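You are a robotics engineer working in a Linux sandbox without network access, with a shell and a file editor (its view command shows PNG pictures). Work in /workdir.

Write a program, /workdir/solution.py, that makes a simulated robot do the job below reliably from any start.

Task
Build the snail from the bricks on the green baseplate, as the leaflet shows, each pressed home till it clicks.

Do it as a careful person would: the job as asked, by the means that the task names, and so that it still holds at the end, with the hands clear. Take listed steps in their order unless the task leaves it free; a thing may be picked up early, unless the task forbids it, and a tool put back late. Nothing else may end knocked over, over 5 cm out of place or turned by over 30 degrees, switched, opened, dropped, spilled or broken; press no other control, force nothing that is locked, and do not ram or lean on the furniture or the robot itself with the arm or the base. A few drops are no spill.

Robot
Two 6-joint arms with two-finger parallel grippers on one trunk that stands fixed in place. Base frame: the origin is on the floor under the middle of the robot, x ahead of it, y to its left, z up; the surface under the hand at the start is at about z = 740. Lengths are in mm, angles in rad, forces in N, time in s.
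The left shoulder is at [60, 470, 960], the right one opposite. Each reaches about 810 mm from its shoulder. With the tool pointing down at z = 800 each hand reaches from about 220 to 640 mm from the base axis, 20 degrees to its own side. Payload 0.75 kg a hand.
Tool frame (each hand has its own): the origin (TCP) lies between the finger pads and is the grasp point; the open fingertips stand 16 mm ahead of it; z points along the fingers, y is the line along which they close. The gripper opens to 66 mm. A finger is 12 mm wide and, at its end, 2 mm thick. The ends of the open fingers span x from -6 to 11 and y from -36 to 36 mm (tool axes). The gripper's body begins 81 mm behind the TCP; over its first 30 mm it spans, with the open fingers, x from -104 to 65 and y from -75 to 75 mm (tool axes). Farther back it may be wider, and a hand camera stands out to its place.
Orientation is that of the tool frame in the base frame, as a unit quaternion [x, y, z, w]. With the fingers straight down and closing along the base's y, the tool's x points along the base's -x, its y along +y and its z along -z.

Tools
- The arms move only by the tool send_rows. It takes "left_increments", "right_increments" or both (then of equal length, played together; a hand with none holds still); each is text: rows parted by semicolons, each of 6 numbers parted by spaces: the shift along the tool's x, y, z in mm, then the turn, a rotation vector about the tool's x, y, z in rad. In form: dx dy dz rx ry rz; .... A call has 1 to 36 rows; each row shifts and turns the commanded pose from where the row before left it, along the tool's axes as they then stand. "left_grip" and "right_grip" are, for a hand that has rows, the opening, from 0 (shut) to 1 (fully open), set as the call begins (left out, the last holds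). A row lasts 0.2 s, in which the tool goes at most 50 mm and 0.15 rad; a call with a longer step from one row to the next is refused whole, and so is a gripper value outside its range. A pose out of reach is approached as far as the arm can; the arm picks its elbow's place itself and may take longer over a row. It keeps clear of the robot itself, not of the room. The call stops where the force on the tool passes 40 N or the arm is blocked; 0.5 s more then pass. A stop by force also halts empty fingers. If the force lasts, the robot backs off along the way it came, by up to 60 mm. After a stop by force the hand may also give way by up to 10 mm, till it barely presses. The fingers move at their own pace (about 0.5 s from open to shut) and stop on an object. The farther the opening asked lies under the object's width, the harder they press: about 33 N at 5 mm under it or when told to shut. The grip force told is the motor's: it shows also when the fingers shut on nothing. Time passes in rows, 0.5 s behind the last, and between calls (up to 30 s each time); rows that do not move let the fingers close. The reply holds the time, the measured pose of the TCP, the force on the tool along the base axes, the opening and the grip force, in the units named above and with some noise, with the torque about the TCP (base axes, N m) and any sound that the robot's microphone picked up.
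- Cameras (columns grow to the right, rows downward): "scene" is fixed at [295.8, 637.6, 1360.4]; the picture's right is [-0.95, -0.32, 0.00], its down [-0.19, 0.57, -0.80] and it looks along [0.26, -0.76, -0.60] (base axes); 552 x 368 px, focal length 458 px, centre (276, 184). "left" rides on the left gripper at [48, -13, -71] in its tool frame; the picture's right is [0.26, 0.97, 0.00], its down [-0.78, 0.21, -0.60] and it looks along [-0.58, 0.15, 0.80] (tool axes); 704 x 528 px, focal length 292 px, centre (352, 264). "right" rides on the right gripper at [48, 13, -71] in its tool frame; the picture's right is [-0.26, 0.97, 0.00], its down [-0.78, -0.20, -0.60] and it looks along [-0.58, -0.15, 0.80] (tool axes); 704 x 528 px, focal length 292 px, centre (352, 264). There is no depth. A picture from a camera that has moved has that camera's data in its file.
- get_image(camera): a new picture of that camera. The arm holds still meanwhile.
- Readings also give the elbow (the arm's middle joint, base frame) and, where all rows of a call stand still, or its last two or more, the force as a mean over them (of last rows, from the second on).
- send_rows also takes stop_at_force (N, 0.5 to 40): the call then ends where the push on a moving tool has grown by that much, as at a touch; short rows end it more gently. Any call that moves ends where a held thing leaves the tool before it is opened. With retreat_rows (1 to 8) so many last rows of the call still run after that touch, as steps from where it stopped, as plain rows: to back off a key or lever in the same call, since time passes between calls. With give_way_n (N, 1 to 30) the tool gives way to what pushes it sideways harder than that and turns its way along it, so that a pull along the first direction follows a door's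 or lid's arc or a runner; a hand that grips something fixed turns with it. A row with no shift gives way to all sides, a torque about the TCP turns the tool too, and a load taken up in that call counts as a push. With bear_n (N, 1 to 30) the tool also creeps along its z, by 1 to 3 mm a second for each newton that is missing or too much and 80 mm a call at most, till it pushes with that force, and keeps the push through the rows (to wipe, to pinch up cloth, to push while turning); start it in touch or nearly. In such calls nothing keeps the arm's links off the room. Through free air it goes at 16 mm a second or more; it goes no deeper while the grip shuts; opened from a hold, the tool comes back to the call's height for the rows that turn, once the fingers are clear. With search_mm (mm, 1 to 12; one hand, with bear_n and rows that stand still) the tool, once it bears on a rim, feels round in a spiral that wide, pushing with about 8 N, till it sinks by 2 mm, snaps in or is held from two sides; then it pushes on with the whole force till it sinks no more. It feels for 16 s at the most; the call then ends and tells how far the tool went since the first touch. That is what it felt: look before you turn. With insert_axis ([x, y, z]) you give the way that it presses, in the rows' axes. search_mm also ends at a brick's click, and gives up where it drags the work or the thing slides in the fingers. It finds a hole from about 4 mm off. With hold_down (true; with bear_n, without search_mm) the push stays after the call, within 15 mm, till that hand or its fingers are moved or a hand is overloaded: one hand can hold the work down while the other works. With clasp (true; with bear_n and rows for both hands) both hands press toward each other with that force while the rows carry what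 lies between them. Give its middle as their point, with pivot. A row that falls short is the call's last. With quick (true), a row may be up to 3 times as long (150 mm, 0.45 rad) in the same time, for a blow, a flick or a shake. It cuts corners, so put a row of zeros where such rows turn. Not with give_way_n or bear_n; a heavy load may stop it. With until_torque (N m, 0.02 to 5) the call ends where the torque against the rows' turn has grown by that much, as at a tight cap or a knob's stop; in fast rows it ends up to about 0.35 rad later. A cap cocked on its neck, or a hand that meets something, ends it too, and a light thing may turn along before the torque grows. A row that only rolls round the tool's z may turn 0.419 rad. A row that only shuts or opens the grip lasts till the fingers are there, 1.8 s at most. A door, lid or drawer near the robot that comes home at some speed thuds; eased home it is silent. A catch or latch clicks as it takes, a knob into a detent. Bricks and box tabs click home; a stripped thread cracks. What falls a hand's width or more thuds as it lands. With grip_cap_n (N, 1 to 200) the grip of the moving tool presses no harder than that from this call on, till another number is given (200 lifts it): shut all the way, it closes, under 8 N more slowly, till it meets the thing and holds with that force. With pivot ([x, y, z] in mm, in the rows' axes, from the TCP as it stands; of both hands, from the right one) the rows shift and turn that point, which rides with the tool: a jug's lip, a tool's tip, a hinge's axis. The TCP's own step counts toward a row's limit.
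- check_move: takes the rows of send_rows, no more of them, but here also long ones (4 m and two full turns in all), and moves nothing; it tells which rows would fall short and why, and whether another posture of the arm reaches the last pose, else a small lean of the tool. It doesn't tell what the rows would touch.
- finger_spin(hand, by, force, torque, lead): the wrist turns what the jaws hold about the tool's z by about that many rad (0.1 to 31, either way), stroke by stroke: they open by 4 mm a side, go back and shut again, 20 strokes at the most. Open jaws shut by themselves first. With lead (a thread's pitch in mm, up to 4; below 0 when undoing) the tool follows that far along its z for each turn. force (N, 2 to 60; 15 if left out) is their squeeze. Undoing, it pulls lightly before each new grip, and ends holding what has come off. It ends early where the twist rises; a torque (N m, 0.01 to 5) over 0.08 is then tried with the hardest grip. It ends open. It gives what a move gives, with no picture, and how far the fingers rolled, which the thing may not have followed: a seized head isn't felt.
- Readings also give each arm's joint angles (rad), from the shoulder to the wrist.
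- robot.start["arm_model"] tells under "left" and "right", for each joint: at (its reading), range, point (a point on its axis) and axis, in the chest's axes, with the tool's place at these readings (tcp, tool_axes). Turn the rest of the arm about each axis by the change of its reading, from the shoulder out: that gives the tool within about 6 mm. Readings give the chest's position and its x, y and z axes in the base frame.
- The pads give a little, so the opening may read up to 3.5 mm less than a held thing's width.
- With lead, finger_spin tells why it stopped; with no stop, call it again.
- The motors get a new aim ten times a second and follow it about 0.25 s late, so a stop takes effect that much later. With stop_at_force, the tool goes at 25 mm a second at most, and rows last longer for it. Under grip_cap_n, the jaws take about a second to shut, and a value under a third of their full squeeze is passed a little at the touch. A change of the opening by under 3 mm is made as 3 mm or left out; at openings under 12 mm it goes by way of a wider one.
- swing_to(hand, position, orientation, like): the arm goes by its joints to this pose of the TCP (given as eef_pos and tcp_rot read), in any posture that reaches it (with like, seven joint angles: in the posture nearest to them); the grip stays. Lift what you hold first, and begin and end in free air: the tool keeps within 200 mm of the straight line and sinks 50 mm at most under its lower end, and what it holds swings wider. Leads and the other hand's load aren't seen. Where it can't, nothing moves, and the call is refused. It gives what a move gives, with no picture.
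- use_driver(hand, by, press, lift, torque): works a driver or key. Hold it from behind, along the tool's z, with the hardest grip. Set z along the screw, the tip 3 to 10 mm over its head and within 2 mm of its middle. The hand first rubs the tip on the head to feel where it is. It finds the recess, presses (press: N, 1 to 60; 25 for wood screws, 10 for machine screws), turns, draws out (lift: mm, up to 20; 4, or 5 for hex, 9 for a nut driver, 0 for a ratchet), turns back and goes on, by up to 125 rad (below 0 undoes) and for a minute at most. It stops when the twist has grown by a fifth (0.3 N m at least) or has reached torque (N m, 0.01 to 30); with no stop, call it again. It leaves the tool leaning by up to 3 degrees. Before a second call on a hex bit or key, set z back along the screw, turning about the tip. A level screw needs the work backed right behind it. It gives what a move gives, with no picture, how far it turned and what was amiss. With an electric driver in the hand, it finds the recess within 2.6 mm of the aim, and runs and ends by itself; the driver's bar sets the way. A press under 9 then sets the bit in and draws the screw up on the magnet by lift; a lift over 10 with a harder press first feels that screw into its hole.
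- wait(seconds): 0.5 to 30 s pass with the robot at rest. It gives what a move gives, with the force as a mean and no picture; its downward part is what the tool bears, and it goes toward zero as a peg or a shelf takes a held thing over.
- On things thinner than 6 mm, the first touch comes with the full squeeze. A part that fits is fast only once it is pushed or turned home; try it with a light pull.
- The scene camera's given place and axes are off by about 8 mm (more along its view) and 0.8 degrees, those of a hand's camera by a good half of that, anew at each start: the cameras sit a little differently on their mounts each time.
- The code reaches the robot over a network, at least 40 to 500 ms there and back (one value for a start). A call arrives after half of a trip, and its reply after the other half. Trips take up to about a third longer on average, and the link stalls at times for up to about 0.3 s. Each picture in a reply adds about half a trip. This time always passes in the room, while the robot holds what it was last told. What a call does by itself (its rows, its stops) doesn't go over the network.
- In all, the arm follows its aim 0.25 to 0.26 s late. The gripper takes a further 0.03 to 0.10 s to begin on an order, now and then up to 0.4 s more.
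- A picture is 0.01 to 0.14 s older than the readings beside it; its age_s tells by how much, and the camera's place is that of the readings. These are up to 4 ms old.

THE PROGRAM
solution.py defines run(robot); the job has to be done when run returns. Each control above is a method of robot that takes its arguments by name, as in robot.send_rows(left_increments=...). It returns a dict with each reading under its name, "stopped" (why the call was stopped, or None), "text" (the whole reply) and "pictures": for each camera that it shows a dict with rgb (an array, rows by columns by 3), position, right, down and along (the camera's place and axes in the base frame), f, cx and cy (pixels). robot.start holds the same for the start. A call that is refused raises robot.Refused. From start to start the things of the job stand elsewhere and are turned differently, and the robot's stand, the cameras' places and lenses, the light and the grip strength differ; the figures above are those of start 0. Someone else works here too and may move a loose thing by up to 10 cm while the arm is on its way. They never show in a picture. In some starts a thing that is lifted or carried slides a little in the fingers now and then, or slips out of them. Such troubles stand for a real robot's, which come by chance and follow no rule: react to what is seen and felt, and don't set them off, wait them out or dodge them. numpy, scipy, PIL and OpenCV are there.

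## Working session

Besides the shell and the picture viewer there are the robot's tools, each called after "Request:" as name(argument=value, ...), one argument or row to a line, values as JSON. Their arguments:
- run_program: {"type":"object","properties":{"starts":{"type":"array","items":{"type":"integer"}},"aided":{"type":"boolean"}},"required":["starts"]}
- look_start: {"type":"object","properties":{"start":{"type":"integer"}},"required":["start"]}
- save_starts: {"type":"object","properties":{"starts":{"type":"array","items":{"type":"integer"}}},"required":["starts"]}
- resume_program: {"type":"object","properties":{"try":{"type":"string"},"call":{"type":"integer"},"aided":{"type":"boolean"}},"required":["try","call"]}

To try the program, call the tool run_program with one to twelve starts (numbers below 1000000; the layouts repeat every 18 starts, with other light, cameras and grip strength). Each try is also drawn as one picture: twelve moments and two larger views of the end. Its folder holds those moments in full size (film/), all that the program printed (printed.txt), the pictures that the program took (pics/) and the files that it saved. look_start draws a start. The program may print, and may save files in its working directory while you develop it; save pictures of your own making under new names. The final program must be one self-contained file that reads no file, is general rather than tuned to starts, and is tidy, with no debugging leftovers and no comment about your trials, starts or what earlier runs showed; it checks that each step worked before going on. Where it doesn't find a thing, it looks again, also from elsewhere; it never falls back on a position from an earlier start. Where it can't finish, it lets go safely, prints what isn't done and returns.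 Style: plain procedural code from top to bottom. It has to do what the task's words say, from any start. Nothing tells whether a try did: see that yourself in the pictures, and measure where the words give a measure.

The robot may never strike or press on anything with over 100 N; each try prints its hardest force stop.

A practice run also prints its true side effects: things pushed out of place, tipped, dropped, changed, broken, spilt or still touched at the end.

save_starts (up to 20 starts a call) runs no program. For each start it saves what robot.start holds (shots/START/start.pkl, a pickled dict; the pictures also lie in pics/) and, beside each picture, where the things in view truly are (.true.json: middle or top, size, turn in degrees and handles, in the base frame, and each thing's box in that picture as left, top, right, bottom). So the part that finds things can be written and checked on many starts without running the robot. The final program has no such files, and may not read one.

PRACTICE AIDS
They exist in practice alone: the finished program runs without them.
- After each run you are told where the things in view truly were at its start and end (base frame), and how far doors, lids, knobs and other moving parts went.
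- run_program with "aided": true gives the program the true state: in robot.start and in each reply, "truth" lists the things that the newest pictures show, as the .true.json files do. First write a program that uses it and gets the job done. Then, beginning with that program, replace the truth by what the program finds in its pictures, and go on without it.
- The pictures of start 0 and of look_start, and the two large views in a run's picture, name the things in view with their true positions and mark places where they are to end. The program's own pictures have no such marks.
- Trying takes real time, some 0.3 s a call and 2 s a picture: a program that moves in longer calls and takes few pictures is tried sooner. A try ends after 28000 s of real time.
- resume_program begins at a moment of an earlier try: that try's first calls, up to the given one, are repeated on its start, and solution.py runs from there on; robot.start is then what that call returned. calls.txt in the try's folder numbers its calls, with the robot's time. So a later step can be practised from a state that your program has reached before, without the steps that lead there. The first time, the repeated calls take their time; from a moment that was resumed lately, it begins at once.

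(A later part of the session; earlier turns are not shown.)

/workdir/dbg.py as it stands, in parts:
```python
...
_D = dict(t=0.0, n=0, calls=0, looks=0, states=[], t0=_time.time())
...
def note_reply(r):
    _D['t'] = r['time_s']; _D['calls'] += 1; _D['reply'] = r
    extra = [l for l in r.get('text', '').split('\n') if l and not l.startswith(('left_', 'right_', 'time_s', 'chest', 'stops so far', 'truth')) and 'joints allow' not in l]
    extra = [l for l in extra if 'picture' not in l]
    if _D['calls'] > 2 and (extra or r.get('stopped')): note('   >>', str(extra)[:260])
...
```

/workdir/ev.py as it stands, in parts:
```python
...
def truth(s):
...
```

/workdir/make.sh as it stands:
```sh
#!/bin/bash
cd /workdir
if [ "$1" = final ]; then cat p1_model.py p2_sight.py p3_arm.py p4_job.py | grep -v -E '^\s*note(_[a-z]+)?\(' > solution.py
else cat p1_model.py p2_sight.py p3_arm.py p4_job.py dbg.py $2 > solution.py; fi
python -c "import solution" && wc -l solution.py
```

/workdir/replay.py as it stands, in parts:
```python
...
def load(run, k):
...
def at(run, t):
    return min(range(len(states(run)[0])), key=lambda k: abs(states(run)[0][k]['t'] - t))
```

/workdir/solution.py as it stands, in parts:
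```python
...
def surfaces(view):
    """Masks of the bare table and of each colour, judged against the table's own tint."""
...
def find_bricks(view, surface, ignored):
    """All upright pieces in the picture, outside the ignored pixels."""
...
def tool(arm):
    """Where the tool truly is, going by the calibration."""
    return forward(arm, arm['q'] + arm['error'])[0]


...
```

Request:
run_program(
  starts=[0,2,9,10],
  aided=true,
)

```text
start 0: the program crashed; ended at 12 s after 5 calls; force stops 0; side effects: none; picture: runs/026_start0/film.png
truly, at the start (base frame, mm): green base plate middle [528.0, -85.0, 745.0], turned 89.0 degrees; yellow two-by-two sloped brick middle [422.0, -338.0, 752.0], turned -4.0 degrees; yellow two-by-four brick middle [396.0, 85.0, 752.0], turned -80.0 degrees; yellow two-by-four brick middle [510.0, -346.0, 752.0], turned 68.0 degrees; red two-by-three brick middle [485.0, 58.0, 752.0], turned 89.0 degrees; red two-by-three brick middle [432.0, -50.0, 752.0], turned 151.0 degrees; yellow two-by-two brick middle [497.0, 224.0, 752.0], turned 24.0 degrees; red two-by-two brick middle [369.0, -30.0, 752.0], turned 168.0 degrees; white two-by-two brick middle [533.0, -262.0, 752.0], turned 180.0 degrees; blue two-by-two brick middle [494.0, 169.0, 752.0], turned -98.0 degrees; yellow two-by-three brick middle [671.0, -372.0, 752.0], turned 66.0 degrees; red two-by-two sloped brick middle [537.0, 72.0, 752.0], turned -157.0 degrees; blue two-by-two brick middle [679.0, 220.0, 752.0], turned -57.0 degrees; blue two-by-two sloped brick middle [642.0, -100.0, 752.0], turned -23.0 degrees; blue two-by-two building plate middle [602.0, -225.0, 745.0], turned 7.0 degrees; yellow two-by-two building plate middle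 [389.0, -152.0, 745.0], turned -83.0 degrees
truly, at the end (base frame, mm): green base plate middle [528.0, -85.0, 745.0], turned 89.0 degrees; yellow two-by-two sloped brick middle [422.0, -338.0, 752.0], turned -4.0 degrees; yellow two-by-four brick middle [396.0, 85.0, 752.0], turned -80.0 degrees; yellow two-by-four brick middle [510.0, -346.0, 752.0], turned 68.0 degrees; red two-by-three brick middle [485.0, 58.0, 752.0], turned 89.0 degrees; red two-by-three brick middle [432.0, -50.0, 752.0], turned 151.0 degrees; yellow two-by-two brick middle [497.0, 224.0, 752.0], turned 24.0 degrees; red two-by-two brick middle [369.0, -30.0, 752.0], turned 168.0 degrees; white two-by-two brick middle [533.0, -262.0, 752.0], turned 180.0 degrees; blue two-by-two brick middle [494.0, 169.0, 752.0], turned -98.0 degrees; yellow two-by-three brick middle [671.0, -372.0, 752.0], turned 66.0 degrees; red two-by-two sloped brick middle [537.0, 72.0, 752.0], turned -157.0 degrees; blue two-by-two brick middle [679.0, 220.0, 752.0], turned -57.0 degrees; blue two-by-two sloped brick middle [642.0, -100.0, 752.0], turned -23.0 degrees; blue two-by-two building plate middle [602.0, -225.0, 745.0], turned 7.0 degrees; yellow two-by-two building plate middle [389.0, -152.0, 745.0], turned -83.0 degrees
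Traceback (most recent call last):
  File "solution.py", line 1699, in run
    try: _run(robot)
         ~~~~^^^^^^^
  File "solution.py", line 1643, in run
    if not add_piece(piece):
           ~~~~~~~~~^^^^^^^
  File "solution.py", line 1611, in add_piece
    survey(*vantages.pop(0))
    ~~~~~~^^^^^^^^^^^^^^^^^^
  File "solution.py", line 1092, in survey
    views = sweep(arm, x, height, swing)
  File "solution.py", line 1084, in sweep
    views.append(look(arm))
                 ~~~~^^^^^
  File "solution.py", line 863, in look
    listen(reply)
    ~~~~~~^^^^^^^
  File "solution.py", line 743, in listen
    note_reply(reply)
    ~~~~~~~~~~^^^^^^^
  File "solution.py", line 1661, in note_reply
    _D['t'] = r['time_s']; _D['calls'] += 1; _D['reply'] = r
              ~^^^^^^^^^^
KeyError: 'time_s'

start 2: the program crashed; ended at 12 s after 5 calls; force stops 0; side effects: none; picture: runs/026_start2/film.png
truly, at the start (base frame, mm): green base plate middle [515.0, -185.0, 745.0], turned 83.0 degrees; yellow two-by-two sloped brick middle [652.0, -256.0, 752.0], turned -5.0 degrees; yellow two-by-four brick middle [452.0, 80.0, 752.0], turned -146.0 degrees; yellow two-by-four brick middle [505.0, -399.0, 752.0], turned 173.0 degrees; red two-by-three brick middle [393.0, 160.0, 752.0], turned 134.0 degrees; red two-by-three brick middle [630.0, -75.0, 752.0], turned -106.0 degrees; yellow two-by-two brick middle [480.0, -45.0, 752.0], turned -117.0 degrees; red two-by-two brick middle [593.0, 132.0, 752.0], turned -103.0 degrees; white two-by-two brick middle [635.0, -337.0, 752.0], turned 104.0 degrees; blue two-by-two brick middle [555.0, -39.0, 752.0], turned -155.0 degrees; yellow two-by-three brick middle [400.0, -26.0, 752.0], turned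 84.0 degrees; red two-by-two sloped brick middle [389.0, -127.0, 752.0], turned -13.0 degrees; blue two-by-two brick middle [566.0, 20.0, 752.0], turned 113.0 degrees; blue two-by-two sloped brick middle [563.0, -452.0, 752.0], turned -3.0 degrees; blue two-by-two building plate middle [423.0, -489.0, 745.0], turned 0.0 degrees; yellow two-by-two building plate middle [388.0, -289.0, 745.0], turned -146.0 degrees
truly, at the end (base frame, mm): green base plate middle [515.0, -185.0, 745.0], turned 83.0 degrees; yellow two-by-two sloped brick middle [652.0, -256.0, 752.0], turned -5.0 degrees; yellow two-by-four brick middle [452.0, 80.0, 752.0], turned -146.0 degrees; yellow two-by-four brick middle [505.0, -399.0, 752.0], turned 173.0 degrees; red two-by-three brick middle [393.0, 160.0, 752.0], turned 134.0 degrees; red two-by-three brick middle [630.0, -75.0, 752.0], turned -106.0 degrees; yellow two-by-two brick middle [480.0, -45.0, 752.0], turned -117.0 degrees; red two-by-two brick middle [593.0, 132.0, 752.0], turned -103.0 degrees; white two-by-two brick middle [635.0, -337.0, 752.0], turned 104.0 degrees; blue two-by-two brick middle [555.0, -39.0, 752.0], turned -155.0 degrees; yellow two-by-three brick middle [400.0, -26.0, 752.0], turned 84.0 degrees; red two-by-two sloped brick middle [389.0, -127.0, 752.0], turned -13.0 degrees; blue two-by-two brick middle [566.0, 20.0, 752.0], turned 113.0 degrees; blue two-by-two sloped brick middle [563.0, -452.0, 752.0], turned -3.0 degrees; blue two-by-two building plate middle [423.0, -489.0, 745.0], turned 0.0 degrees; yellow two-by-two building plate middle [388.0, -289.0, 745.0], turned -146.0 degrees
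Traceback (most recent call last):
  File "solution.py", line 1699, in run
    try: _run(robot)
         ~~~~^^^^^^^
  File "solution.py", line 1643, in run
    if not add_piece(piece):
           ~~~~~~~~~^^^^^^^
  File "solution.py", line 1611, in add_piece
    survey(*vantages.pop(0))
    ~~~~~~^^^^^^^^^^^^^^^^^^
  File "solution.py", line 1092, in survey
    views = sweep(arm, x, height, swing)
  File "solution.py", line 1084, in sweep
    views.append(look(arm))
                 ~~~~^^^^^
  File "solution.py", line 863, in look
    listen(reply)
    ~~~~~~^^^^^^^
  File "solution.py", line 743, in listen
    note_reply(reply)
    ~~~~~~~~~~^^^^^^^
  File "solution.py", line 1661, in note_reply
    _D['t'] = r['time_s']; _D['calls'] += 1; _D['reply'] = r
              ~^^^^^^^^^^
KeyError: 'time_s'

start 9: the program crashed; ended at 13 s after 5 calls; force stops 0; side effects: none; picture: runs/026_start9/film.png
truly, at the start (base frame, mm): green base plate middle [547.0, -5.0, 745.0], turned 174.0 degrees; yellow two-by-two sloped brick middle [516.0, -487.0, 752.0], turned 162.0 degrees; yellow two-by-four brick middle [357.0, -118.0, 752.0], turned 44.0 degrees; yellow two-by-four brick middle [338.0, -420.0, 752.0], turned 99.0 degrees; red two-by-three brick middle [480.0, -104.0, 752.0], turned -49.0 degrees; red two-by-three brick middle [446.0, -289.0, 752.0], turned 175.0 degrees; yellow two-by-two brick middle [617.0, 98.0, 752.0], turned 167.0 degrees; red two-by-two brick middle [361.0, 81.0, 752.0], turned 54.0 degrees; white two-by-two brick middle [546.0, -191.0, 752.0], turned 83.0 degrees; blue two-by-two brick middle [451.0, 159.0, 752.0], turned -48.0 degrees; yellow two-by-three brick middle [487.0, -216.0, 752.0], turned -13.0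 degrees; red two-by-two sloped brick middle [482.0, 94.0, 752.0], turned -81.0 degrees; blue two-by-two brick middle [336.0, -22.0, 752.0], turned 68.0 degrees; blue two-by-two sloped brick middle [615.0, -244.0, 752.0], turned -5.0 degrees; blue two-by-two building plate middle [463.0, -352.0, 745.0], turned 12.0 degrees; yellow two-by-two building plate middle [337.0, -245.0, 745.0], turned 126.0 degrees
truly, at the end (base frame, mm): green base plate middle [547.0, -5.0, 745.0], turned 174.0 degrees; yellow two-by-two sloped brick middle [516.0, -487.0, 752.0], turned 162.0 degrees; yellow two-by-four brick middle [357.0, -118.0, 752.0], turned 44.0 degrees; yellow two-by-four brick middle [338.0, -420.0, 752.0], turned 99.0 degrees; red two-by-three brick middle [480.0, -104.0, 752.0], turned -49.0 degrees; red two-by-three brick middle [446.0, -289.0, 752.0], turned 175.0 degrees; yellow two-by-two brick middle [617.0, 98.0, 752.0], turned 167.0 degrees; red two-by-two brick middle [361.0, 81.0, 752.0], turned 54.0 degrees; white two-by-two brick middle [546.0, -191.0, 752.0], turned 83.0 degrees; blue two-by-two brick middle [451.0, 159.0, 752.0], turned -48.0 degrees; yellow two-by-three brick middle [487.0, -216.0, 752.0], turned -13.0 degrees; red two-by-two sloped brick middle [482.0, 94.0, 752.0], turned -81.0 degrees; blue two-by-two brick middle [336.0, -22.0, 752.0], turned 68.0 degrees; blue two-by-two sloped brick middle [615.0, -244.0, 752.0], turned -5.0 degrees; blue two-by-two building plate middle [463.0, -352.0, 745.0], turned 12.0 degrees; yellow two-by-two building plate middle [337.0, -245.0, 745.0], turned 126.0 degrees
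Traceback (most recent call last):
  File "solution.py", line 1699, in run
    try: _run(robot)
         ~~~~^^^^^^^
  File "solution.py", line 1643, in run
    if not add_piece(piece):
           ~~~~~~~~~^^^^^^^
  File "solution.py", line 1611, in add_piece
    survey(*vantages.pop(0))
    ~~~~~~^^^^^^^^^^^^^^^^^^
  File "solution.py", line 1092, in survey
    views = sweep(arm, x, height, swing)
  File "solution.py", line 1084, in sweep
    views.append(look(arm))
                 ~~~~^^^^^
  File "solution.py", line 863, in look
    listen(reply)
    ~~~~~~^^^^^^^
  File "solution.py", line 743, in listen
    note_reply(reply)
    ~~~~~~~~~~^^^^^^^
  File "solution.py", line 1661, in note_reply
    _D['t'] = r['time_s']; _D['calls'] += 1; _D['reply'] = r
              ~^^^^^^^^^^
KeyError: 'time_s'

start 10: the program crashed; ended at 11 s after 5 calls; force stops 0; side effects: none; picture: runs/026_start10/film.png
truly, at the start (base frame, mm): green base plate middle [379.0, -121.0, 745.0], turned 12.0 degrees; yellow two-by-two sloped brick middle [327.0, -483.0, 752.0], turned -25.0 degrees; yellow two-by-four brick middle [380.0, 126.0, 752.0], turned -4.0 degrees; yellow two-by-four brick middle [364.0, -328.0, 752.0], turned -134.0 degrees; red two-by-three brick middle [536.0, 96.0, 752.0], turned 6.0 degrees; red two-by-three brick middle [534.0, -97.0, 752.0], turned 162.0 degrees; yellow two-by-two brick middle [515.0, 164.0, 752.0], turned -58.0 degrees; red two-by-two brick middle [400.0, -7.0, 752.0], turned -146.0 degrees; white two-by-two brick middle [422.0, -236.0, 752.0], turned -82.0 degrees; blue two-by-two brick middle [490.0, -234.0, 752.0], turned 152.0 degrees; yellow two-by-three brick middle [315.0, -235.0, 752.0], turned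 -107.0 degrees; red two-by-two sloped brick middle [269.0, 61.0, 752.0], turned -98.0 degrees; blue two-by-two brick middle [402.0, 187.0, 752.0], turned 67.0 degrees; blue two-by-two sloped brick middle [455.0, -414.0, 752.0], turned 79.0 degrees; yellow two-by-two building plate middle [514.0, -296.0, 745.0], turned 89.0 degrees; black round brick middle [407.0, 74.0, 752.0], turned -4.0 degrees
truly, at the end (base frame, mm): green base plate middle [379.0, -121.0, 745.0], turned 12.0 degrees; yellow two-by-two sloped brick middle [327.0, -483.0, 752.0], turned -25.0 degrees; yellow two-by-four brick middle [380.0, 126.0, 752.0], turned -4.0 degrees; yellow two-by-four brick middle [364.0, -328.0, 752.0], turned -134.0 degrees; red two-by-three brick middle [536.0, 96.0, 752.0], turned 6.0 degrees; red two-by-three brick middle [534.0, -97.0, 752.0], turned 162.0 degrees; yellow two-by-two brick middle [515.0, 164.0, 752.0], turned -58.0 degrees; red two-by-two brick middle [400.0, -7.0, 752.0], turned -146.0 degrees; white two-by-two brick middle [422.0, -236.0, 752.0], turned -82.0 degrees; blue two-by-two brick middle [490.0, -234.0, 752.0], turned 152.0 degrees; yellow two-by-three brick middle [315.0, -235.0, 752.0], turned -107.0 degrees; red two-by-two sloped brick middle [269.0, 61.0, 752.0], turned -98.0 degrees; blue two-by-two brick middle [402.0, 187.0, 752.0], turned 67.0 degrees; blue two-by-two sloped brick middle [455.0, -414.0, 752.0], turned 79.0 degrees; blue two-by-two building plate middle [491.0, -485.0, 745.0], turned 10.0 degrees; yellow two-by-two building plate middle [514.0, -296.0, 745.0], turned 89.0 degrees
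Traceback (most recent call last):
  File "solution.py", line 1699, in run
    try: _run(robot)
         ~~~~^^^^^^^
  File "solution.py", line 1643, in run
    if not add_piece(piece):
           ~~~~~~~~~^^^^^^^
  File "solution.py", line 1611, in add_piece
    survey(*vantages.pop(0))
    ~~~~~~^^^^^^^^^^^^^^^^^^
  File "solution.py", line 1092, in survey
    views = sweep(arm, x, height, swing)
  File "solution.py", line 1084, in sweep
    views.append(look(arm))
                 ~~~~^^^^^
  File "solution.py", line 863, in look
    listen(reply)
    ~~~~~~^^^^^^^
  File "solution.py", line 743, in listen
    note_reply(reply)
    ~~~~~~~~~~^^^^^^^
  File "solution.py", line 1661, in note_reply
    _D['t'] = r['time_s']; _D['calls'] += 1; _D['reply'] = r
              ~^^^^^^^^^^
KeyError: 'time_s'
```

```bash
cd /workdir; for d in $(ls -d runs/* | tail -4); do echo $d; grep -E "SETBACK|END|>>|calib|drag|draw|again|SLID" $d/out.txt | grep -v "heard: click'" | cut -c1-170 | head -30; done
```

```text
runs/026_start0
    12 c6 END real 5.41 cpu 0.43 looks 0
runs/026_start10
    11 c6 END real 4.80 cpu 0.39 looks 0
runs/026_start2
    12 c6 END real 4.95 cpu 0.41 looks 0
runs/026_start9
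    12 c6 END real 5.54 cpu 0.46 looks 0
```

```bash
cd /workdir && rm -rf runs/026_* && python - <<'E'
s=open('dbg.py').read()
s=s.replace("_D['t'] = r['time_s']; _D['calls'] += 1; _D['reply'] = r","_D['t'] = r.get('time_s', _D['t']); _D['calls'] += 1; _D['reply'] = r")
open('dbg.py','w').write(s)
E
./make.sh dev; python -m pyflakes solution.py 2>&1 | head
```

```text
1700 solution.py
python3.13: No module named pyflakes
```

Request:
run_program(
  starts=[0,2,9,10],
  aided=true,
)

```text
start 0: the program ran to its end; ended at 987 s after 598 calls; force stops 4, the hardest at 58 N; side effects: snail is still touched; picture: runs/027_start0/film.png
truly, at the start (base frame, mm): green base plate middle [528.0, -85.0, 745.0], turned 89.0 degrees; yellow two-by-two sloped brick middle [422.0, -338.0, 752.0], turned -4.0 degrees; yellow two-by-four brick middle [396.0, 85.0, 752.0], turned -80.0 degrees; yellow two-by-four brick middle [510.0, -346.0, 752.0], turned 68.0 degrees; red two-by-three brick middle [485.0, 58.0, 752.0], turned 89.0 degrees; red two-by-three brick middle [432.0, -50.0, 752.0], turned 151.0 degrees; yellow two-by-two brick middle [497.0, 224.0, 752.0], turned 24.0 degrees; red two-by-two brick middle [369.0, -30.0, 752.0], turned 168.0 degrees; white two-by-two brick middle [533.0, -262.0, 752.0], turned 180.0 degrees; blue two-by-two brick middle [494.0, 169.0, 752.0], turned -98.0 degrees; yellow two-by-three brick middle [671.0, -372.0, 752.0], turned 66.0 degrees; red two-by-two sloped brick middle [537.0, 72.0, 752.0], turned -157.0 degrees; blue two-by-two brick middle [679.0, 220.0, 752.0], turned -57.0 degrees; blue two-by-two sloped brick middle [642.0, -100.0, 752.0], turned -23.0 degrees; blue two-by-two building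 plate middle [602.0, -225.0, 745.0], turned 7.0 degrees; yellow two-by-two building plate middle [389.0, -152.0, 745.0], turned -83.0 degrees
truly, at the end (base frame, mm): green base plate middle [347.0, -391.0, 885.0], turned 29.0 degrees; yellow two-by-two sloped brick middle [280.0, -428.0, 912.0], turned -151.0 degrees; yellow two-by-four brick middle [376.0, -375.0, 891.0], turned -151.0 degrees; yellow two-by-four brick middle [321.0, -405.0, 903.0], turned 29.0 degrees; red two-by-three brick middle [345.0, -391.0, 918.0], turned 29.0 degrees; red two-by-three brick middle [303.0, -414.0, 926.0], turned -151.0 degrees; yellow two-by-two brick middle [393.0, -365.0, 908.0], turned -151.0 degrees; red two-by-two brick middle [299.0, -416.0, 947.0], turned 119.0 degrees; white two-by-two brick middle [327.0, -400.0, 941.0], turned 119.0 degrees; blue two-by-two brick middle [355.0, -385.0, 935.0], turned -151.0 degrees; yellow two-by-three brick middle [671.0, -372.0, 752.0], turned 66.0 degrees; red two-by-two sloped brick middle [537.0, 72.0, 752.0], turned -157.0 degrees; blue two-by-two brick middle [679.0, 220.0, 752.0], turned -57.0 degrees; blue two-by-two sloped brick middle [642.0, -100.0, 752.0], turned -23.0 degrees; blue two-by-two building plate middle [609.0, -218.0, 745.0], turned 20.0 degrees; yellow two-by-two building plate middle [389.0, -152.0, 745.0], turned -83.0 degrees
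Not built in: blue 2x2
Not built in: yellow 2x3
Not built in: red slope
Not built in: blue 2x2
Not built in: blue slope
Not built in: blue plate
Not built in: yellow plate
Not built in: black round
Not built in: black round

start 2: the program ran to its end; ended at 811 s after 400 calls; force stops 0; side effects: none; picture: runs/027_start2/film.png
truly, at the start (base frame, mm): green base plate middle [515.0, -185.0, 745.0], turned 83.0 degrees; yellow two-by-two sloped brick middle [652.0, -256.0, 752.0], turned -5.0 degrees; yellow two-by-four brick middle [452.0, 80.0, 752.0], turned -146.0 degrees; yellow two-by-four brick middle [505.0, -399.0, 752.0], turned 173.0 degrees; red two-by-three brick middle [393.0, 160.0, 752.0], turned 134.0 degrees; red two-by-three brick middle [630.0, -75.0, 752.0], turned -106.0 degrees; yellow two-by-two brick middle [480.0, -45.0, 752.0], turned -117.0 degrees; red two-by-two brick middle [593.0, 132.0, 752.0], turned -103.0 degrees; white two-by-two brick middle [635.0, -337.0, 752.0], turned 104.0 degrees; blue two-by-two brick middle [555.0, -39.0, 752.0], turned -155.0 degrees; yellow two-by-three brick middle [400.0, -26.0, 752.0], turned 84.0 degrees; red two-by-two sloped brick middle [389.0, -127.0, 752.0], turned -13.0 degrees; blue two-by-two brick middle [566.0, 20.0, 752.0], turned 113.0 degrees; blue two-by-two sloped brick middle [563.0, -452.0, 752.0], turned -3.0 degrees; blue two-by-two building plate middle [423.0, -489.0, 745.0], turned 0.0 degrees; yellow two-by-two building plate middle [388.0, -289.0, 745.0], turned -146.0 degrees
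truly, at the end (base frame, mm): green base plate middle [466.0, -256.0, 745.0], turned -165.0 degrees; yellow two-by-two sloped brick middle [388.0, -277.0, 758.0], turned -164.0 degrees; yellow two-by-four brick middle [496.0, -247.0, 758.0], turned -164.0 degrees; yellow two-by-four brick middle [435.0, -264.0, 758.0], turned -164.0 degrees; red two-by-three brick middle [393.0, 160.0, 752.0], turned 134.0 degrees; red two-by-three brick middle [630.0, -75.0, 752.0], turned -106.0 degrees; yellow two-by-two brick middle [478.0, -30.0, 752.0], turned -103.0 degrees; red two-by-two brick middle [593.0, 132.0, 752.0], turned -103.0 degrees; white two-by-two brick middle [695.0, -376.0, 752.0], turned 101.0 degrees; blue two-by-two brick middle [555.0, -39.0, 752.0], turned -155.0 degrees; yellow two-by-three brick middle [400.0, -26.0, 752.0], turned 84.0 degrees; red two-by-two sloped brick middle [389.0, -126.0, 752.0], turned -13.0 degrees; blue two-by-two brick middle [566.0, 20.0, 752.0], turned 113.0 degrees; blue two-by-two sloped brick middle [563.0, -452.0, 752.0], turned -3.0 degrees; blue two-by-two building plate middle [423.0, -489.0, 745.0], turned 0.0 degrees; yellow two-by-two building plate middle [391.0, -359.0, 745.0], turned -162.0 degrees
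Not built in: red 2x3
Not built in: red 2x3
Not built in: yellow 2x2
Not built in: red 2x2
Not built in: white 2x2
Not built in: blue 2x2
Not built in: yellow 2x3
Not built in: red slope
Not built in: blue 2x2
Not built in: blue slope
Not built in: blue plate
Not built in: yellow plate
Not built in: black round
Not built in: black round

start 9: the program ran to its end; ended at 1871 s after 978 calls; force stops 0; side effects: none; picture: runs/027_start9/film.png
truly, at the start (base frame, mm): green base plate middle [547.0, -5.0, 745.0], turned 174.0 degrees; yellow two-by-two sloped brick middle [516.0, -487.0, 752.0], turned 162.0 degrees; yellow two-by-four brick middle [357.0, -118.0, 752.0], turned 44.0 degrees; yellow two-by-four brick middle [338.0, -420.0, 752.0], turned 99.0 degrees; red two-by-three brick middle [480.0, -104.0, 752.0], turned -49.0 degrees; red two-by-three brick middle [446.0, -289.0, 752.0], turned 175.0 degrees; yellow two-by-two brick middle [617.0, 98.0, 752.0], turned 167.0 degrees; red two-by-two brick middle [361.0, 81.0, 752.0], turned 54.0 degrees; white two-by-two brick middle [546.0, -191.0, 752.0], turned 83.0 degrees; blue two-by-two brick middle [451.0, 159.0, 752.0], turned -48.0 degrees; yellow two-by-three brick middle [487.0, -216.0, 752.0], turned -13.0 degrees; red two-by-two sloped brick middle [482.0, 94.0, 752.0], turned -81.0 degrees; blue two-by-two brick middle [336.0, -22.0, 752.0], turned 68.0 degrees; blue two-by-two sloped brick middle [615.0, -244.0, 752.0], turned -5.0 degrees; blue two-by-two building plate middle [463.0, -352.0, 745.0], turned 12.0 degrees; yellow two-by-two building plate middle [337.0, -245.0, 745.0], turned 126.0 degrees
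truly, at the end (base frame, mm): green base plate middle [418.0, -192.0, 745.0], turned -154.0 degrees; yellow two-by-two sloped brick middle [346.0, -227.0, 758.0], turned -154.0 degrees; yellow two-by-four brick middle [389.0, -206.0, 758.0], turned 26.0 degrees; yellow two-by-four brick middle [447.0, -178.0, 758.0], turned 26.0 degrees; red two-by-three brick middle [411.0, -196.0, 777.0], turned -154.0 degrees; red two-by-three brick middle [368.0, -217.0, 777.0], turned -154.0 degrees; yellow two-by-two brick middle [461.0, -171.0, 777.0], turned 116.0 degrees; red two-by-two brick middle [360.0, -220.0, 797.0], turned 26.0 degrees; white two-by-two brick middle [389.0, -206.0, 797.0], turned 26.0 degrees; blue two-by-two brick middle [389.0, -206.0, 816.0], turned -64.0 degrees; yellow two-by-three brick middle [468.0, -167.0, 797.0], turned -154.0 degrees; red two-by-two sloped brick middle [360.0, -220.0, 816.0], turned -154.0 degrees; blue two-by-two brick middle [418.0, -192.0, 797.0], turned 26.0 degrees; blue two-by-two sloped brick middle [418.0, -192.0, 816.0], turned 26.0 degrees; blue two-by-two building plate middle [389.0, -206.0, 829.0], turned 26.0 degrees; yellow two-by-two building plate middle [475.0, -164.0, 809.0], turned 116.0 degrees

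start 10: the program ran to its end; ended at 1236 s after 758 calls; force stops 0; side effects: none; picture: runs/027_start10/film.png
truly, at the start (base frame, mm): green base plate middle [379.0, -121.0, 745.0], turned 12.0 degrees; yellow two-by-two sloped brick middle [327.0, -483.0, 752.0], turned -25.0 degrees; yellow two-by-four brick middle [380.0, 126.0, 752.0], turned -4.0 degrees; yellow two-by-four brick middle [364.0, -328.0, 752.0], turned -134.0 degrees; red two-by-three brick middle [536.0, 96.0, 752.0], turned 6.0 degrees; red two-by-three brick middle [534.0, -97.0, 752.0], turned 162.0 degrees; yellow two-by-two brick middle [515.0, 164.0, 752.0], turned -58.0 degrees; red two-by-two brick middle [400.0, -7.0, 752.0], turned -146.0 degrees; white two-by-two brick middle [422.0, -236.0, 752.0], turned -82.0 degrees; blue two-by-two brick middle [490.0, -234.0, 752.0], turned 152.0 degrees; yellow two-by-three brick middle [315.0, -235.0, 752.0], turned -107.0 degrees; red two-by-two sloped brick middle [269.0, 61.0, 752.0], turned -98.0 degrees; blue two-by-two brick middle [402.0, 187.0, 752.0], turned 67.0 degrees; blue two-by-two sloped brick middle [455.0, -414.0, 752.0], turned 79.0 degrees; yellow two-by-two building plate middle [514.0, -296.0, 745.0], turned 89.0 degrees; black round brick middle [407.0, 74.0, 752.0], turned -4.0 degrees
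truly, at the end (base frame, mm): green base plate middle [365.0, -134.0, 745.0], turned 13.0 degrees; yellow two-by-two sloped brick middle [287.0, -152.0, 758.0], turned -167.0 degrees; yellow two-by-four brick middle [334.0, -141.0, 758.0], turned -167.0 degrees; yellow two-by-four brick middle [396.0, -127.0, 758.0], turned -167.0 degrees; red two-by-three brick middle [357.0, -136.0, 777.0], turned 13.0 degrees; red two-by-three brick middle [311.0, -147.0, 777.0], turned 13.0 degrees; yellow two-by-two brick middle [412.0, -123.0, 777.0], turned -77.0 degrees; red two-by-two brick middle [303.0, -149.0, 797.0], turned -167.0 degrees; white two-by-two brick middle [334.0, -141.0, 797.0], turned -77.0 degrees; blue two-by-two brick middle [365.0, -134.0, 797.0], turned 103.0 degrees; yellow two-by-three brick middle [420.0, -121.0, 797.0], turned -167.0 degrees; red two-by-two sloped brick middle [303.0, -149.0, 816.0], turned -167.0 degrees; blue two-by-two brick middle [334.0, -141.0, 816.0], turned 103.0 degrees; blue two-by-two sloped brick middle [365.0, -134.0, 816.0], turned 13.0 degrees; blue two-by-two building plate middle [334.0, -141.0, 829.0], turned 13.0 degrees; yellow two-by-two building plate middle [427.0, -119.0, 809.0], turned 13.0 degrees
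```

```bash
cd /workdir; for d in $(ls -d runs/* | tail -4); do echo $d; grep -E "SETBACK|END|>>|calib|drag|draw|again|SLID" $d/out.txt | grep -v "heard: click'" | cut -c1-170 | head -30; done
```

```text
runs/027_start0
    12 c7    >> ['taken']
    14 c9    >> ['taken']
    15 c11    >> ['taken']
    17 c13    >> ['taken']
    19 c15    >> ['taken']
    22 c17    >> ['taken']
    26 c19    >> ['taken']
    26 c19 calibrate right 6 cost 6.05 [-0.0 0.1 0.1 -2.2 1.9 -2.3] [2.6 -0.2 -3.5] [526.5 -92.8 740.6]
    48 c22    >> ['taken']
    50 c24    >> ['taken']
    52 c26    >> ['taken']
    53 c28    >> ['taken']
    58 c30    >> ['taken']
    62 c32    >> ['taken']
    62 c32 calibrate left 4 cost 2.70 [0.0 0.3 0.1 -2.6 0.2 0.3] [-2.2 -1.7 1.3] [535.6 -75.6 740.0]
    81 c36    >> ['taken']
    97 c45 drag plate [535.6 -75.6] 90.60 to [458.2 -220.3] 32.09 lean 0.20
   106 c49 drag grip 56.40
   120 c55    >> ['taken']
   122 c57    >> ['taken']
   125 c59    >> ['taken']
   128 c61    >> ['taken']
   128 c61 SETBACK the baseplate is not seen
   132 c64    >> ['taken']
   134 c66    >> ['taken']
   136 c68    >> ['taken']
   144 c71    >> ['taken']
   158 c78    >> ['taken']
   162 c81    >> ['taken']
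   166 c85    >> ['taken']
runs/027_start10
    11 c7    >> ['taken']
    13 c9    >> ['taken']
    15 c11    >> ['taken']
    17 c13    >> ['taken']
    18 c15    >> ['taken']
    22 c17    >> ['taken']
    26 c19    >> ['taken']
    26 c19 calibrate right 7 cost 4.65 [-0.0 0.3 0.0 0.7 1.7 0.8] [-7.1 3.1 -4.8] [370.3 -117.0 740.3]
    44 c22    >> ['taken']
    46 c24    >> ['taken']
    48 c26    >> ['taken']
    50 c28    >> ['taken']
    55 c30    >> ['taken']
    58 c32    >> ['taken']
    58 c32 calibrate left 4 cost 2.52 [0.0 0.1 -0.1 -0.6 -2.1 0.7] [-3.0 3.5 -2.0] [392.4 -117.7 741.1]
    78 c36    >> ['taken']
    95 c44    >> ['taken']
    99 c47    >> ['taken']
   101 c49    >> ['taken']
   106 c52    >> ['taken']
   121 c62    >> ['taken']
   131 c66    >> ['taken']
   158 c79    >> ['taken']
   171 c86    >> ['taken']
   175 c89    >> ['taken']
   184 c98    >> ['taken']
   188 c101    >> ['taken']
   210 c115    >> ['taken']
   217 c117    >> ['taken']
   218 c119    >> ['taken']
runs/027_start2
    12 c7    >> ['taken']
    13 c9    >> ['taken']
    15 c11    >> ['taken']
    17 c13    >> ['taken']
    19 c15    >> ['taken']
    23 c17    >> ['taken']
    26 c19    >> ['taken']
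    26 c19 calibrate right 5 cost 4.67 [-0.0 0.3 -0.7 1.3 -0.7 -0.5] [2.7 -2.2 -4.4] [519.2 -180.6 741.2]
    44 c22    >> ['taken']
    46 c24    >> ['taken']
    48 c26    >> ['taken']
    50 c28    >> ['taken']
    55 c30    >> ['taken']
    58 c32    >> ['taken']
    58 c32 calibrate left 3 cost 1.18 [0.0 -0.0 -0.1 1.5 -0.2 3.2] [-1.7 -0.9 -3.0] [512.0 -190.8 739.9]
    76 c36    >> ['taken']
    92 c45 drag plate [512.0 -190.8] 82.82 to [458.2 -220.3] 32.09 lean 0.00
   101 c49 drag grip 0.00
   120 c55    >> ['taken']
   123 c57    >> ['taken']
   126 c59    >> ['taken']
   129 c61    >> ['taken']
   129 c61 SETBACK the baseplate is not seen
   138 c64    >> ['taken']
   141 c66    >> ['taken']
   143 c68    >> ['taken']
   147 c70    >> ['taken']
   150 c72    >> ['taken']
   150 c72 SETBACK the baseplate is not seen
   159 c75    >> ['taken']
runs/027_start9
    12 c7    >> ['taken']
    15 c9    >> ['taken']
    18 c11    >> ['taken']
    20 c13    >> ['taken']
    22 c15    >> ['taken']
    27 c17    >> ['taken']
    31 c19    >> ['taken']
    31 c19 calibrate right 5 cost 4.51 [-0.0 -0.2 0.1 1.0 -0.8 -4.0] [-4.8 -3.5 1.6] [547.5 -4.1 740.8]
    52 c22    >> ['taken']
    54 c24    >> ['taken']
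    57 c26    >> ['taken']
    59 c28    >> ['taken']
    65 c30    >> ['taken']
    69 c32    >> ['taken']
    69 c32 calibrate left 5 cost 2.10 [0.0 0.2 0.0 -1.8 0.2 -0.5] [-5.2 -0.7 0.8] [551.3 1.5 740.6]
    86 c36    >> ['taken']
   110 c48    >> ['taken']
   136 c60    >> ['taken']
   155 c69 drag plate [551.3 1.5] -5.66 to [419.4 -167.2] 40.11 lean 0.52
   167 c73 drag grip 0.00
   186 c79    >> ['taken']
   192 c82    >> ['taken']
   206 c89    >> ['taken']
   211 c92    >> ['taken']
   216 c96    >> ['taken']
   221 c99    >> ['taken']
   237 c108    >> ['taken']
   242 c111    >> ['taken']
   255 c118    >> ['taken']
   260 c121    >> ['taken']
```

```bash
cd /workdir; sed -i "s/if 'picture' not in l\]/if l != 'taken']/" dbg.py; cat > lg.sh <<'E'
#!/bin/bash
# lg.sh run start [from to] : log lines ; without from/to only the notable ones
f=$(printf "/workdir/runs/%03d_start%s/out.txt" $1 $2)
if [ -n "$3" ]; then awk -v a=$3 -v b=$4 '$1>=a && $1<=b' $f | grep -v "'taken'" | sed 's/^ *//' | cut -c1-${W:-190}
else grep -E "SETBACK|END|>>|drag|draw|again|SLID|False|NB" $f | grep -v -E "heard: click'|'taken'" | sed 's/^ *//' | cut -c1-${W:-150}; fi
E
chmod +x lg.sh; for s in 0 2 9 10; do echo "== $s"; ./lg.sh 27 $s | head -32; done
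```

```text
== 0
97 c45 drag plate [535.6 -75.6] 90.60 to [458.2 -220.3] 32.09 lean 0.20
106 c49 drag grip 56.40
128 c61 SETBACK the baseplate is not seen
592 c370 SETBACK the brick is not as it was
714 c451 SETBACK the baseplate is not where it was
722 c455    >> ['stopped in row 1 (right hand): the force on the tool passed its limit at 58 N (the readings are from after the stop); the commanded p
726 c458 draw nearer blue 2x2 [480.0 -308.0 759.2] 0
732 c460    >> ['stopped in row 5 (right hand): the force on the tool passed its limit at 42 N (the readings are from after the stop); the commanded p
732 c460 SETBACK the arm was stopped
738 c461    >> ['heard: pop, pop, pop, pop']
741 c465 draw nearer blue 2x2 [480.0 -308.0 759.2] 0
744 c466    >> ['heard: pop, pop']
746 c467    >> ['heard: click, click, click', 'stopped in row 5 (right hand): the force on the tool passed its limit at 44 N (the readings are from af
746 c467 SETBACK the arm was stopped
764 c478 SETBACK the baseplate is not seen
783 c489 SETBACK the baseplate is not seen
802 c500 SETBACK the baseplate is not seen
822 c511 SETBACK the baseplate is not seen
843 c522 SETBACK the baseplate is not seen
863 c533 SETBACK the baseplate is not seen
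884 c544 SETBACK the baseplate is not seen
903 c555 SETBACK the baseplate is not seen
924 c566 SETBACK the baseplate is not seen
944 c577 SETBACK the baseplate is not seen
964 c588 SETBACK the baseplate is not seen
983 c599 SETBACK the baseplate is not seen
987 c600 END real 878.50 cpu 88.81 looks 149
== 2
92 c45 drag plate [512.0 -190.8] 82.82 to [458.2 -220.3] 32.09 lean 0.00
101 c49 drag grip 0.00
129 c61 SETBACK the baseplate is not seen
150 c72 SETBACK the baseplate is not seen
170 c83 SETBACK the baseplate is not seen
192 c94 SETBACK the baseplate is not seen
196 c95    >> ['heard: thud']
200 c99 drag plate [478.4 -234.0] -53.09 to [474.7 -248.8] 16.62 lean 0.00
210 c103 drag grip 56.40
353 c189 SETBACK the brick is not as it was
449 c241 draw nearer red 2x3 [634.3 -67.2 760.1] 0.55
461 c245 drag grip 0.00
471 c251 draw nearer red 2x3 [634.0 -68.9 759.1] 0.55
484 c255 drag grip 0.00
494 c261 draw nearer red 2x3 [633.9 -69.1 759.1] 0.55
506 c265 drag grip 0.00
516 c271 draw nearer red 2x3 [633.9 -69.2 758.8] 0.55
528 c275 drag grip 0.00
539 c281 draw nearer red 2x3 [634.1 -69.2 759.2] 0.55
550 c285 drag grip 0.00
561 c291 draw nearer red 2x3 [633.9 -69.2 759.3] 0.55
572 c295 drag grip 0.00
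583 c301 draw nearer red 2x3 [634.3 -69.0 759.2] 0.55
595 c305 drag grip 0.00
605 c311 draw nearer red 2x3 [634.1 -69.1 759.2] 0.55
618 c315 drag grip 0.00
628 c321 draw nearer red 2x3 [634.2 -69.0 759.1] 0.55
640 c325 drag grip 0.00
650 c331 draw nearer red 2x3 [633.9 -69.1 759.1] 0.55
662 c335 drag grip 0.00
672 c341 draw nearer red 2x3 [634.2 -69.0 759.1] 0.55
684 c345 drag grip 0.00
== 9
155 c69 drag plate [551.3 1.5] -5.66 to [419.4 -167.2] 40.11 lean 0.52
167 c73 drag grip 0.00
812 c425 SETBACK the brick is not as it was
829 c433 SETBACK the brick is not as it was
847 c441 SETBACK the brick is not as it was
864 c449 SETBACK the brick is not as it was
882 c457 SETBACK the brick is not as it was
1105 c578 SETBACK the brick is not as it was
1227 c638 SETBACK the brick is not as it was
1444 c758 again 0.95 [-1.4 0.5] [-0.5 0.2 0.2]
1573 c828 SETBACK the brick is not as it was
1624 c850 SETBACK the brick is not as it was
1638 c858 SETBACK the brick is not as it was
1700 c892 SETBACK the brick is not as it was
1871 c980 END real 1336.08 cpu 162.26 looks 220
== 10
935 c570 pressed 34 False [-2.7 -1.2 -2.8]
1236 c760 END real 937.93 cpu 109.31 looks 151
```

```bash
cd /workdir; ./lg.sh 27 0 660 730; echo; ./lg.sh 27 10 900 960; grep -h pressed runs/027_start*/out.txt | awk '{printf "%s%s ", $4, ($5=="True"?"":"!")}'; echo; grep -h pushed runs/027_start*/out.txt; python - <<'E'
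import replay, cv2, numpy as np
from solution import *
ims=[]
for run,t in (('runs/027_start0',120),('runs/027_start0',122),('runs/027_start2',120),('runs/027_start2',123),('runs/027_start0',709),('runs/027_start0',714)):
    k=replay.at(run,t); arm,v=replay.load(run,k); print(k,v['t'],v['file'][-14:])
    ims.append(cv2.resize(v['rgb'][...,::-1],None,fx=.7,fy=.7,interpolation=cv2.INTER_AREA))
cv2.imwrite('v/m.jpg',np.vstack([np.hstack(ims[:3]),np.hstack(ims[3:])]))
E
```

```text
662 c418 grasp miss [0.4 -1.5 1.5] width 30.30
683 c428 pick right blue 2x2 [380.1 -11.4 741.6] off [-3.9 -15.4 -0.1] match 0.84 lean 0.00 cost 5.76
688 c431 grasp miss [0.1 2.0 0.5] width 30.30
693 c435    d44 k81 rel [1.5 1.3 47.6 0.1 -0.7 0.4] base [434.9 -226.6 742.7 28.9] held [-0.3 0.5 -21.0 -0.1] 0.81 0.77 
697 c438    d45 k82 rel [3.5 0.2 11.6 0.0 -0.9 0.0] base [434.9 -226.4 742.4 28.8] held [-0.4 0.5 -20.9 -0.1] 0.81 0.76 
699 c439 nudge 1 h 6.41 miss [-0.4 0.1] [0.1 -0.0 -0.1]
700 c441    d46 k83 rel [-0.0 0.2 3.3 0.2 0.2 0.0] base [434.4 -227.2 742.3 28.8] held [-0.5 0.6 -20.8 -0.0] 0.81 0.64 
704 c444    d47 k84 rel [-0.8 0.2 4.6 0.0 -2.1 0.1] base [434.4 -227.2 742.3 28.8] held left 0.81 0.78 
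710 c447 grasp miss [-0.8 0.0 -0.9] width 30.30
714 c451 SETBACK the baseplate is not where it was
718 c453    >> ['heard: click']
722 c455    >> ['stopped in row 1 (right hand): the force on the tool passed its limit at 58 N (the readings are from after the stop); the commanded pose is now the measured one']
726 c458 draw nearer blue 2x2 [480.0 -308.0 759.2] 0

905 c551    d64 k113 rel [-1.7 0.9 42.4 -0.3 0.4 0.0] base [356.2 -129.6 741.4 12.8] held [4.1 0.5 -21.0 -0.3] 0.82 0.76 
909 c554    d65 k114 rel [1.6 0.8 8.9 0.3 -0.5 -0.0] base [356.3 -129.5 741.7 12.7] held [4.0 0.5 -20.7 -0.5] 0.84 0.65 
909 c554 nudge 0 h 4.77 miss [-0.4 -0.0] [0.1 0.0 0.0]
911 c556    d66 k115 rel [0.0 0.1 3.1 -0.0 -0.4 0.2] base [356.6 -129.8 741.6 12.5] held [4.1 0.5 -20.8 -0.5] 0.84 0.63 
916 c559    d67 k116 rel [0.4 -0.0 2.8 -0.2 -1.0 -0.3] base [356.7 -130.0 741.6 12.7] held left 0.82 0.87 
935 c570 pressed 34 False [-2.7 -1.2 -2.8]
940 c574    d68 k117 rel [-0.0 -0.0 1.6 -0.3 -1.9 -0.2] base [356.9 -129.7 741.4 12.7] held left 0.81 0.81 
957 c584    >> ['heard: click']
958 c585 pressed 34 True [-1.2 -2.4 -2.7]
10 42 38 22 18 18 34 26 14 38 34 30 22 14 22 14 18 22 22 18 34! 34 18 22 22 30 34 10 34 34 26 22 22 26 22 18 18 22 14 26 18 22 
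  1148 c708 pushed 3 True
  1228 c756 pushed 3 True
  1688 c886 pushed 12 True
  1862 c976 pushed 12 True
14 120.0 /067_right.png
15 122.3 /069_right.png
14 119.8 /068_right.png
15 122.6 /070_right.png
84 704.5 /486_right.png
85 713.5 /494_right.png
```

View /workdir/v/m.jpg

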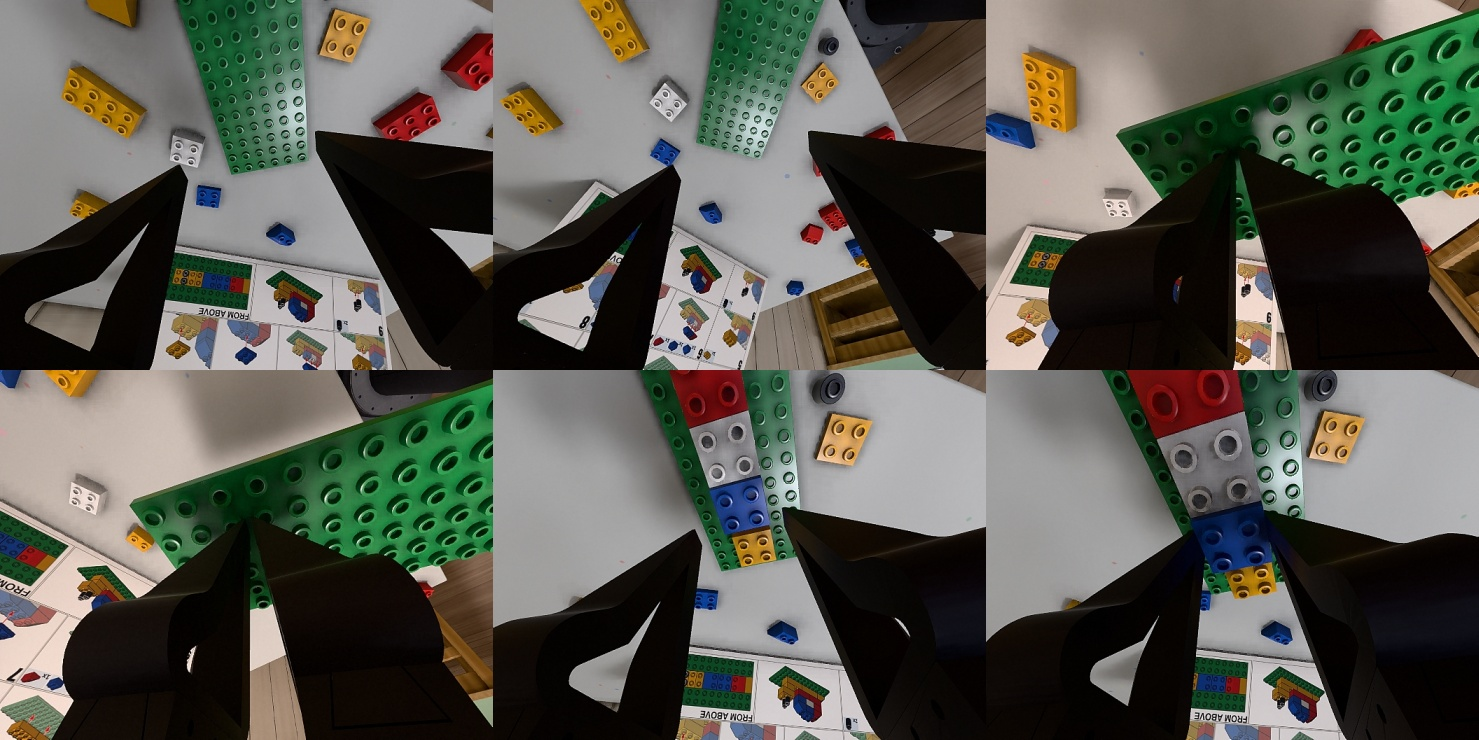

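```bash
cd /workdir; ./lg.sh 27 9 795 900 | cut -c1-140; ./lg.sh 27 9 1095 1106|cut -c1-140;  ./lg.sh 27 9 1560 1710 | grep -E "shift|pick|SETB|PIECE"|cut -c1-140; python - <<'E'
import replay, cv2, numpy as np, json, glob
from solution import *
ims=[]
for run,t in (('runs/027_start9',812),('runs/027_start9',1105),('runs/027_start9',1573),('runs/027_start9',1624),('runs/027_start0',592),('runs/027_start2',353)):
    k=replay.at(run,t); arm,v=replay.load(run,k)
    f=find_bricks(v,surfaces(v),v['mask'])
    print(k,v['t'],arm['name'],np.round(tool(arm)[:3,3]),[(b['colour'],b['shape']['kind'],np.round(b['pose'][:3,3]).tolist(),round(b['match'],2)) for b in f if norm(b['pose'][:2,3]-tool(arm)[:2,3])<70])
    ims.append(cv2.resize(v['rgb'][...,::-1],None,fx=.7,fy=.7,interpolation=cv2.INTER_AREA))
cv2.imwrite('v/m.jpg',np.vstack([np.hstack(ims[:3]),np.hstack(ims[3:])]))
print(arm['hand_length'])
from ev import truth
for s in range(18):
    T=truth(s); T=T if isinstance(T,list) else list(T.values())
    if s==0: print(T[0])
E
```

```text
799 c417    >> ['heard: click']
801 c418 pressed 26 True [-2.4 -1.1 -1.9]
807 c422    d46 k90 rel [-0.2 -0.0 0.5 -0.4 -0.3 -0.1] base [427.5 -185.3 741.6 26.8] held left 0.71 0.79 
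807 c422 === PIECE 7 white 2x2
812 c425 SETBACK the brick is not as it was
829 c433 SETBACK the brick is not as it was
847 c441 SETBACK the brick is not as it was
864 c449 SETBACK the brick is not as it was
882 c457 SETBACK the brick is not as it was
900 c465 pick right white 2x2 [548.5 -200.7 743.5] off [0.2 -0.2 -0.0] match 0.84 lean 0.00 cost 23.35
1095 c574    d63 k126 rel [0.1 -0.1 0.1 -0.1 0.1 -0.1] base [423.8 -187.8 742.6 26.8] held left 0.78 0.83 
1095 c574 === PIECE 10 red slope
1100 c575 shift left red slope [484.1 95.8] to [348.0 16.0]
1105 c578 SETBACK the brick is not as it was
1573 c828 SETBACK the brick is not as it was
1587 c834 shift left black round [637.6 178.8] to [432.0 -32.0]
1593 c837 pick left black round [637.9 177.4 740.9] off [0.3 -1.4 -0.0] match 0.82 lean 0.43 cost 45.18
1624 c850 SETBACK the brick is not as it was
1638 c858 SETBACK the brick is not as it was
1651 c866 pick right black round [433.6 -38.9 738.2] off [0.8 0.4 0.0] match 0.84 lean 0.00 cost 1.00
1693 c889 === PIECE 16 black round
1700 c892 SETBACK the brick is not as it was
91 812.1 right [ 547. -192.  806.] [('yellow', '2x3', [491.0, -229.0, 744.0], 0.88)]
127 1105.1 left [481.  98. 804.] []
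170 1573.1 right [380.   2. 797.] []
174 1624.5 right [430. -33. 802.] []
70 591.6 right [ 529. -271.  804.] []
49 353.4 right [442.  70. 797.] [('yellow', '2x4', [453.0, 83.0, 740.0], 0.85), ('black', 'round', [486.0, 21.0, 740.0], 0.81)]
199.8144639409269
('yellow', 'slope', array([ 422., -338.]), -4.0)
```

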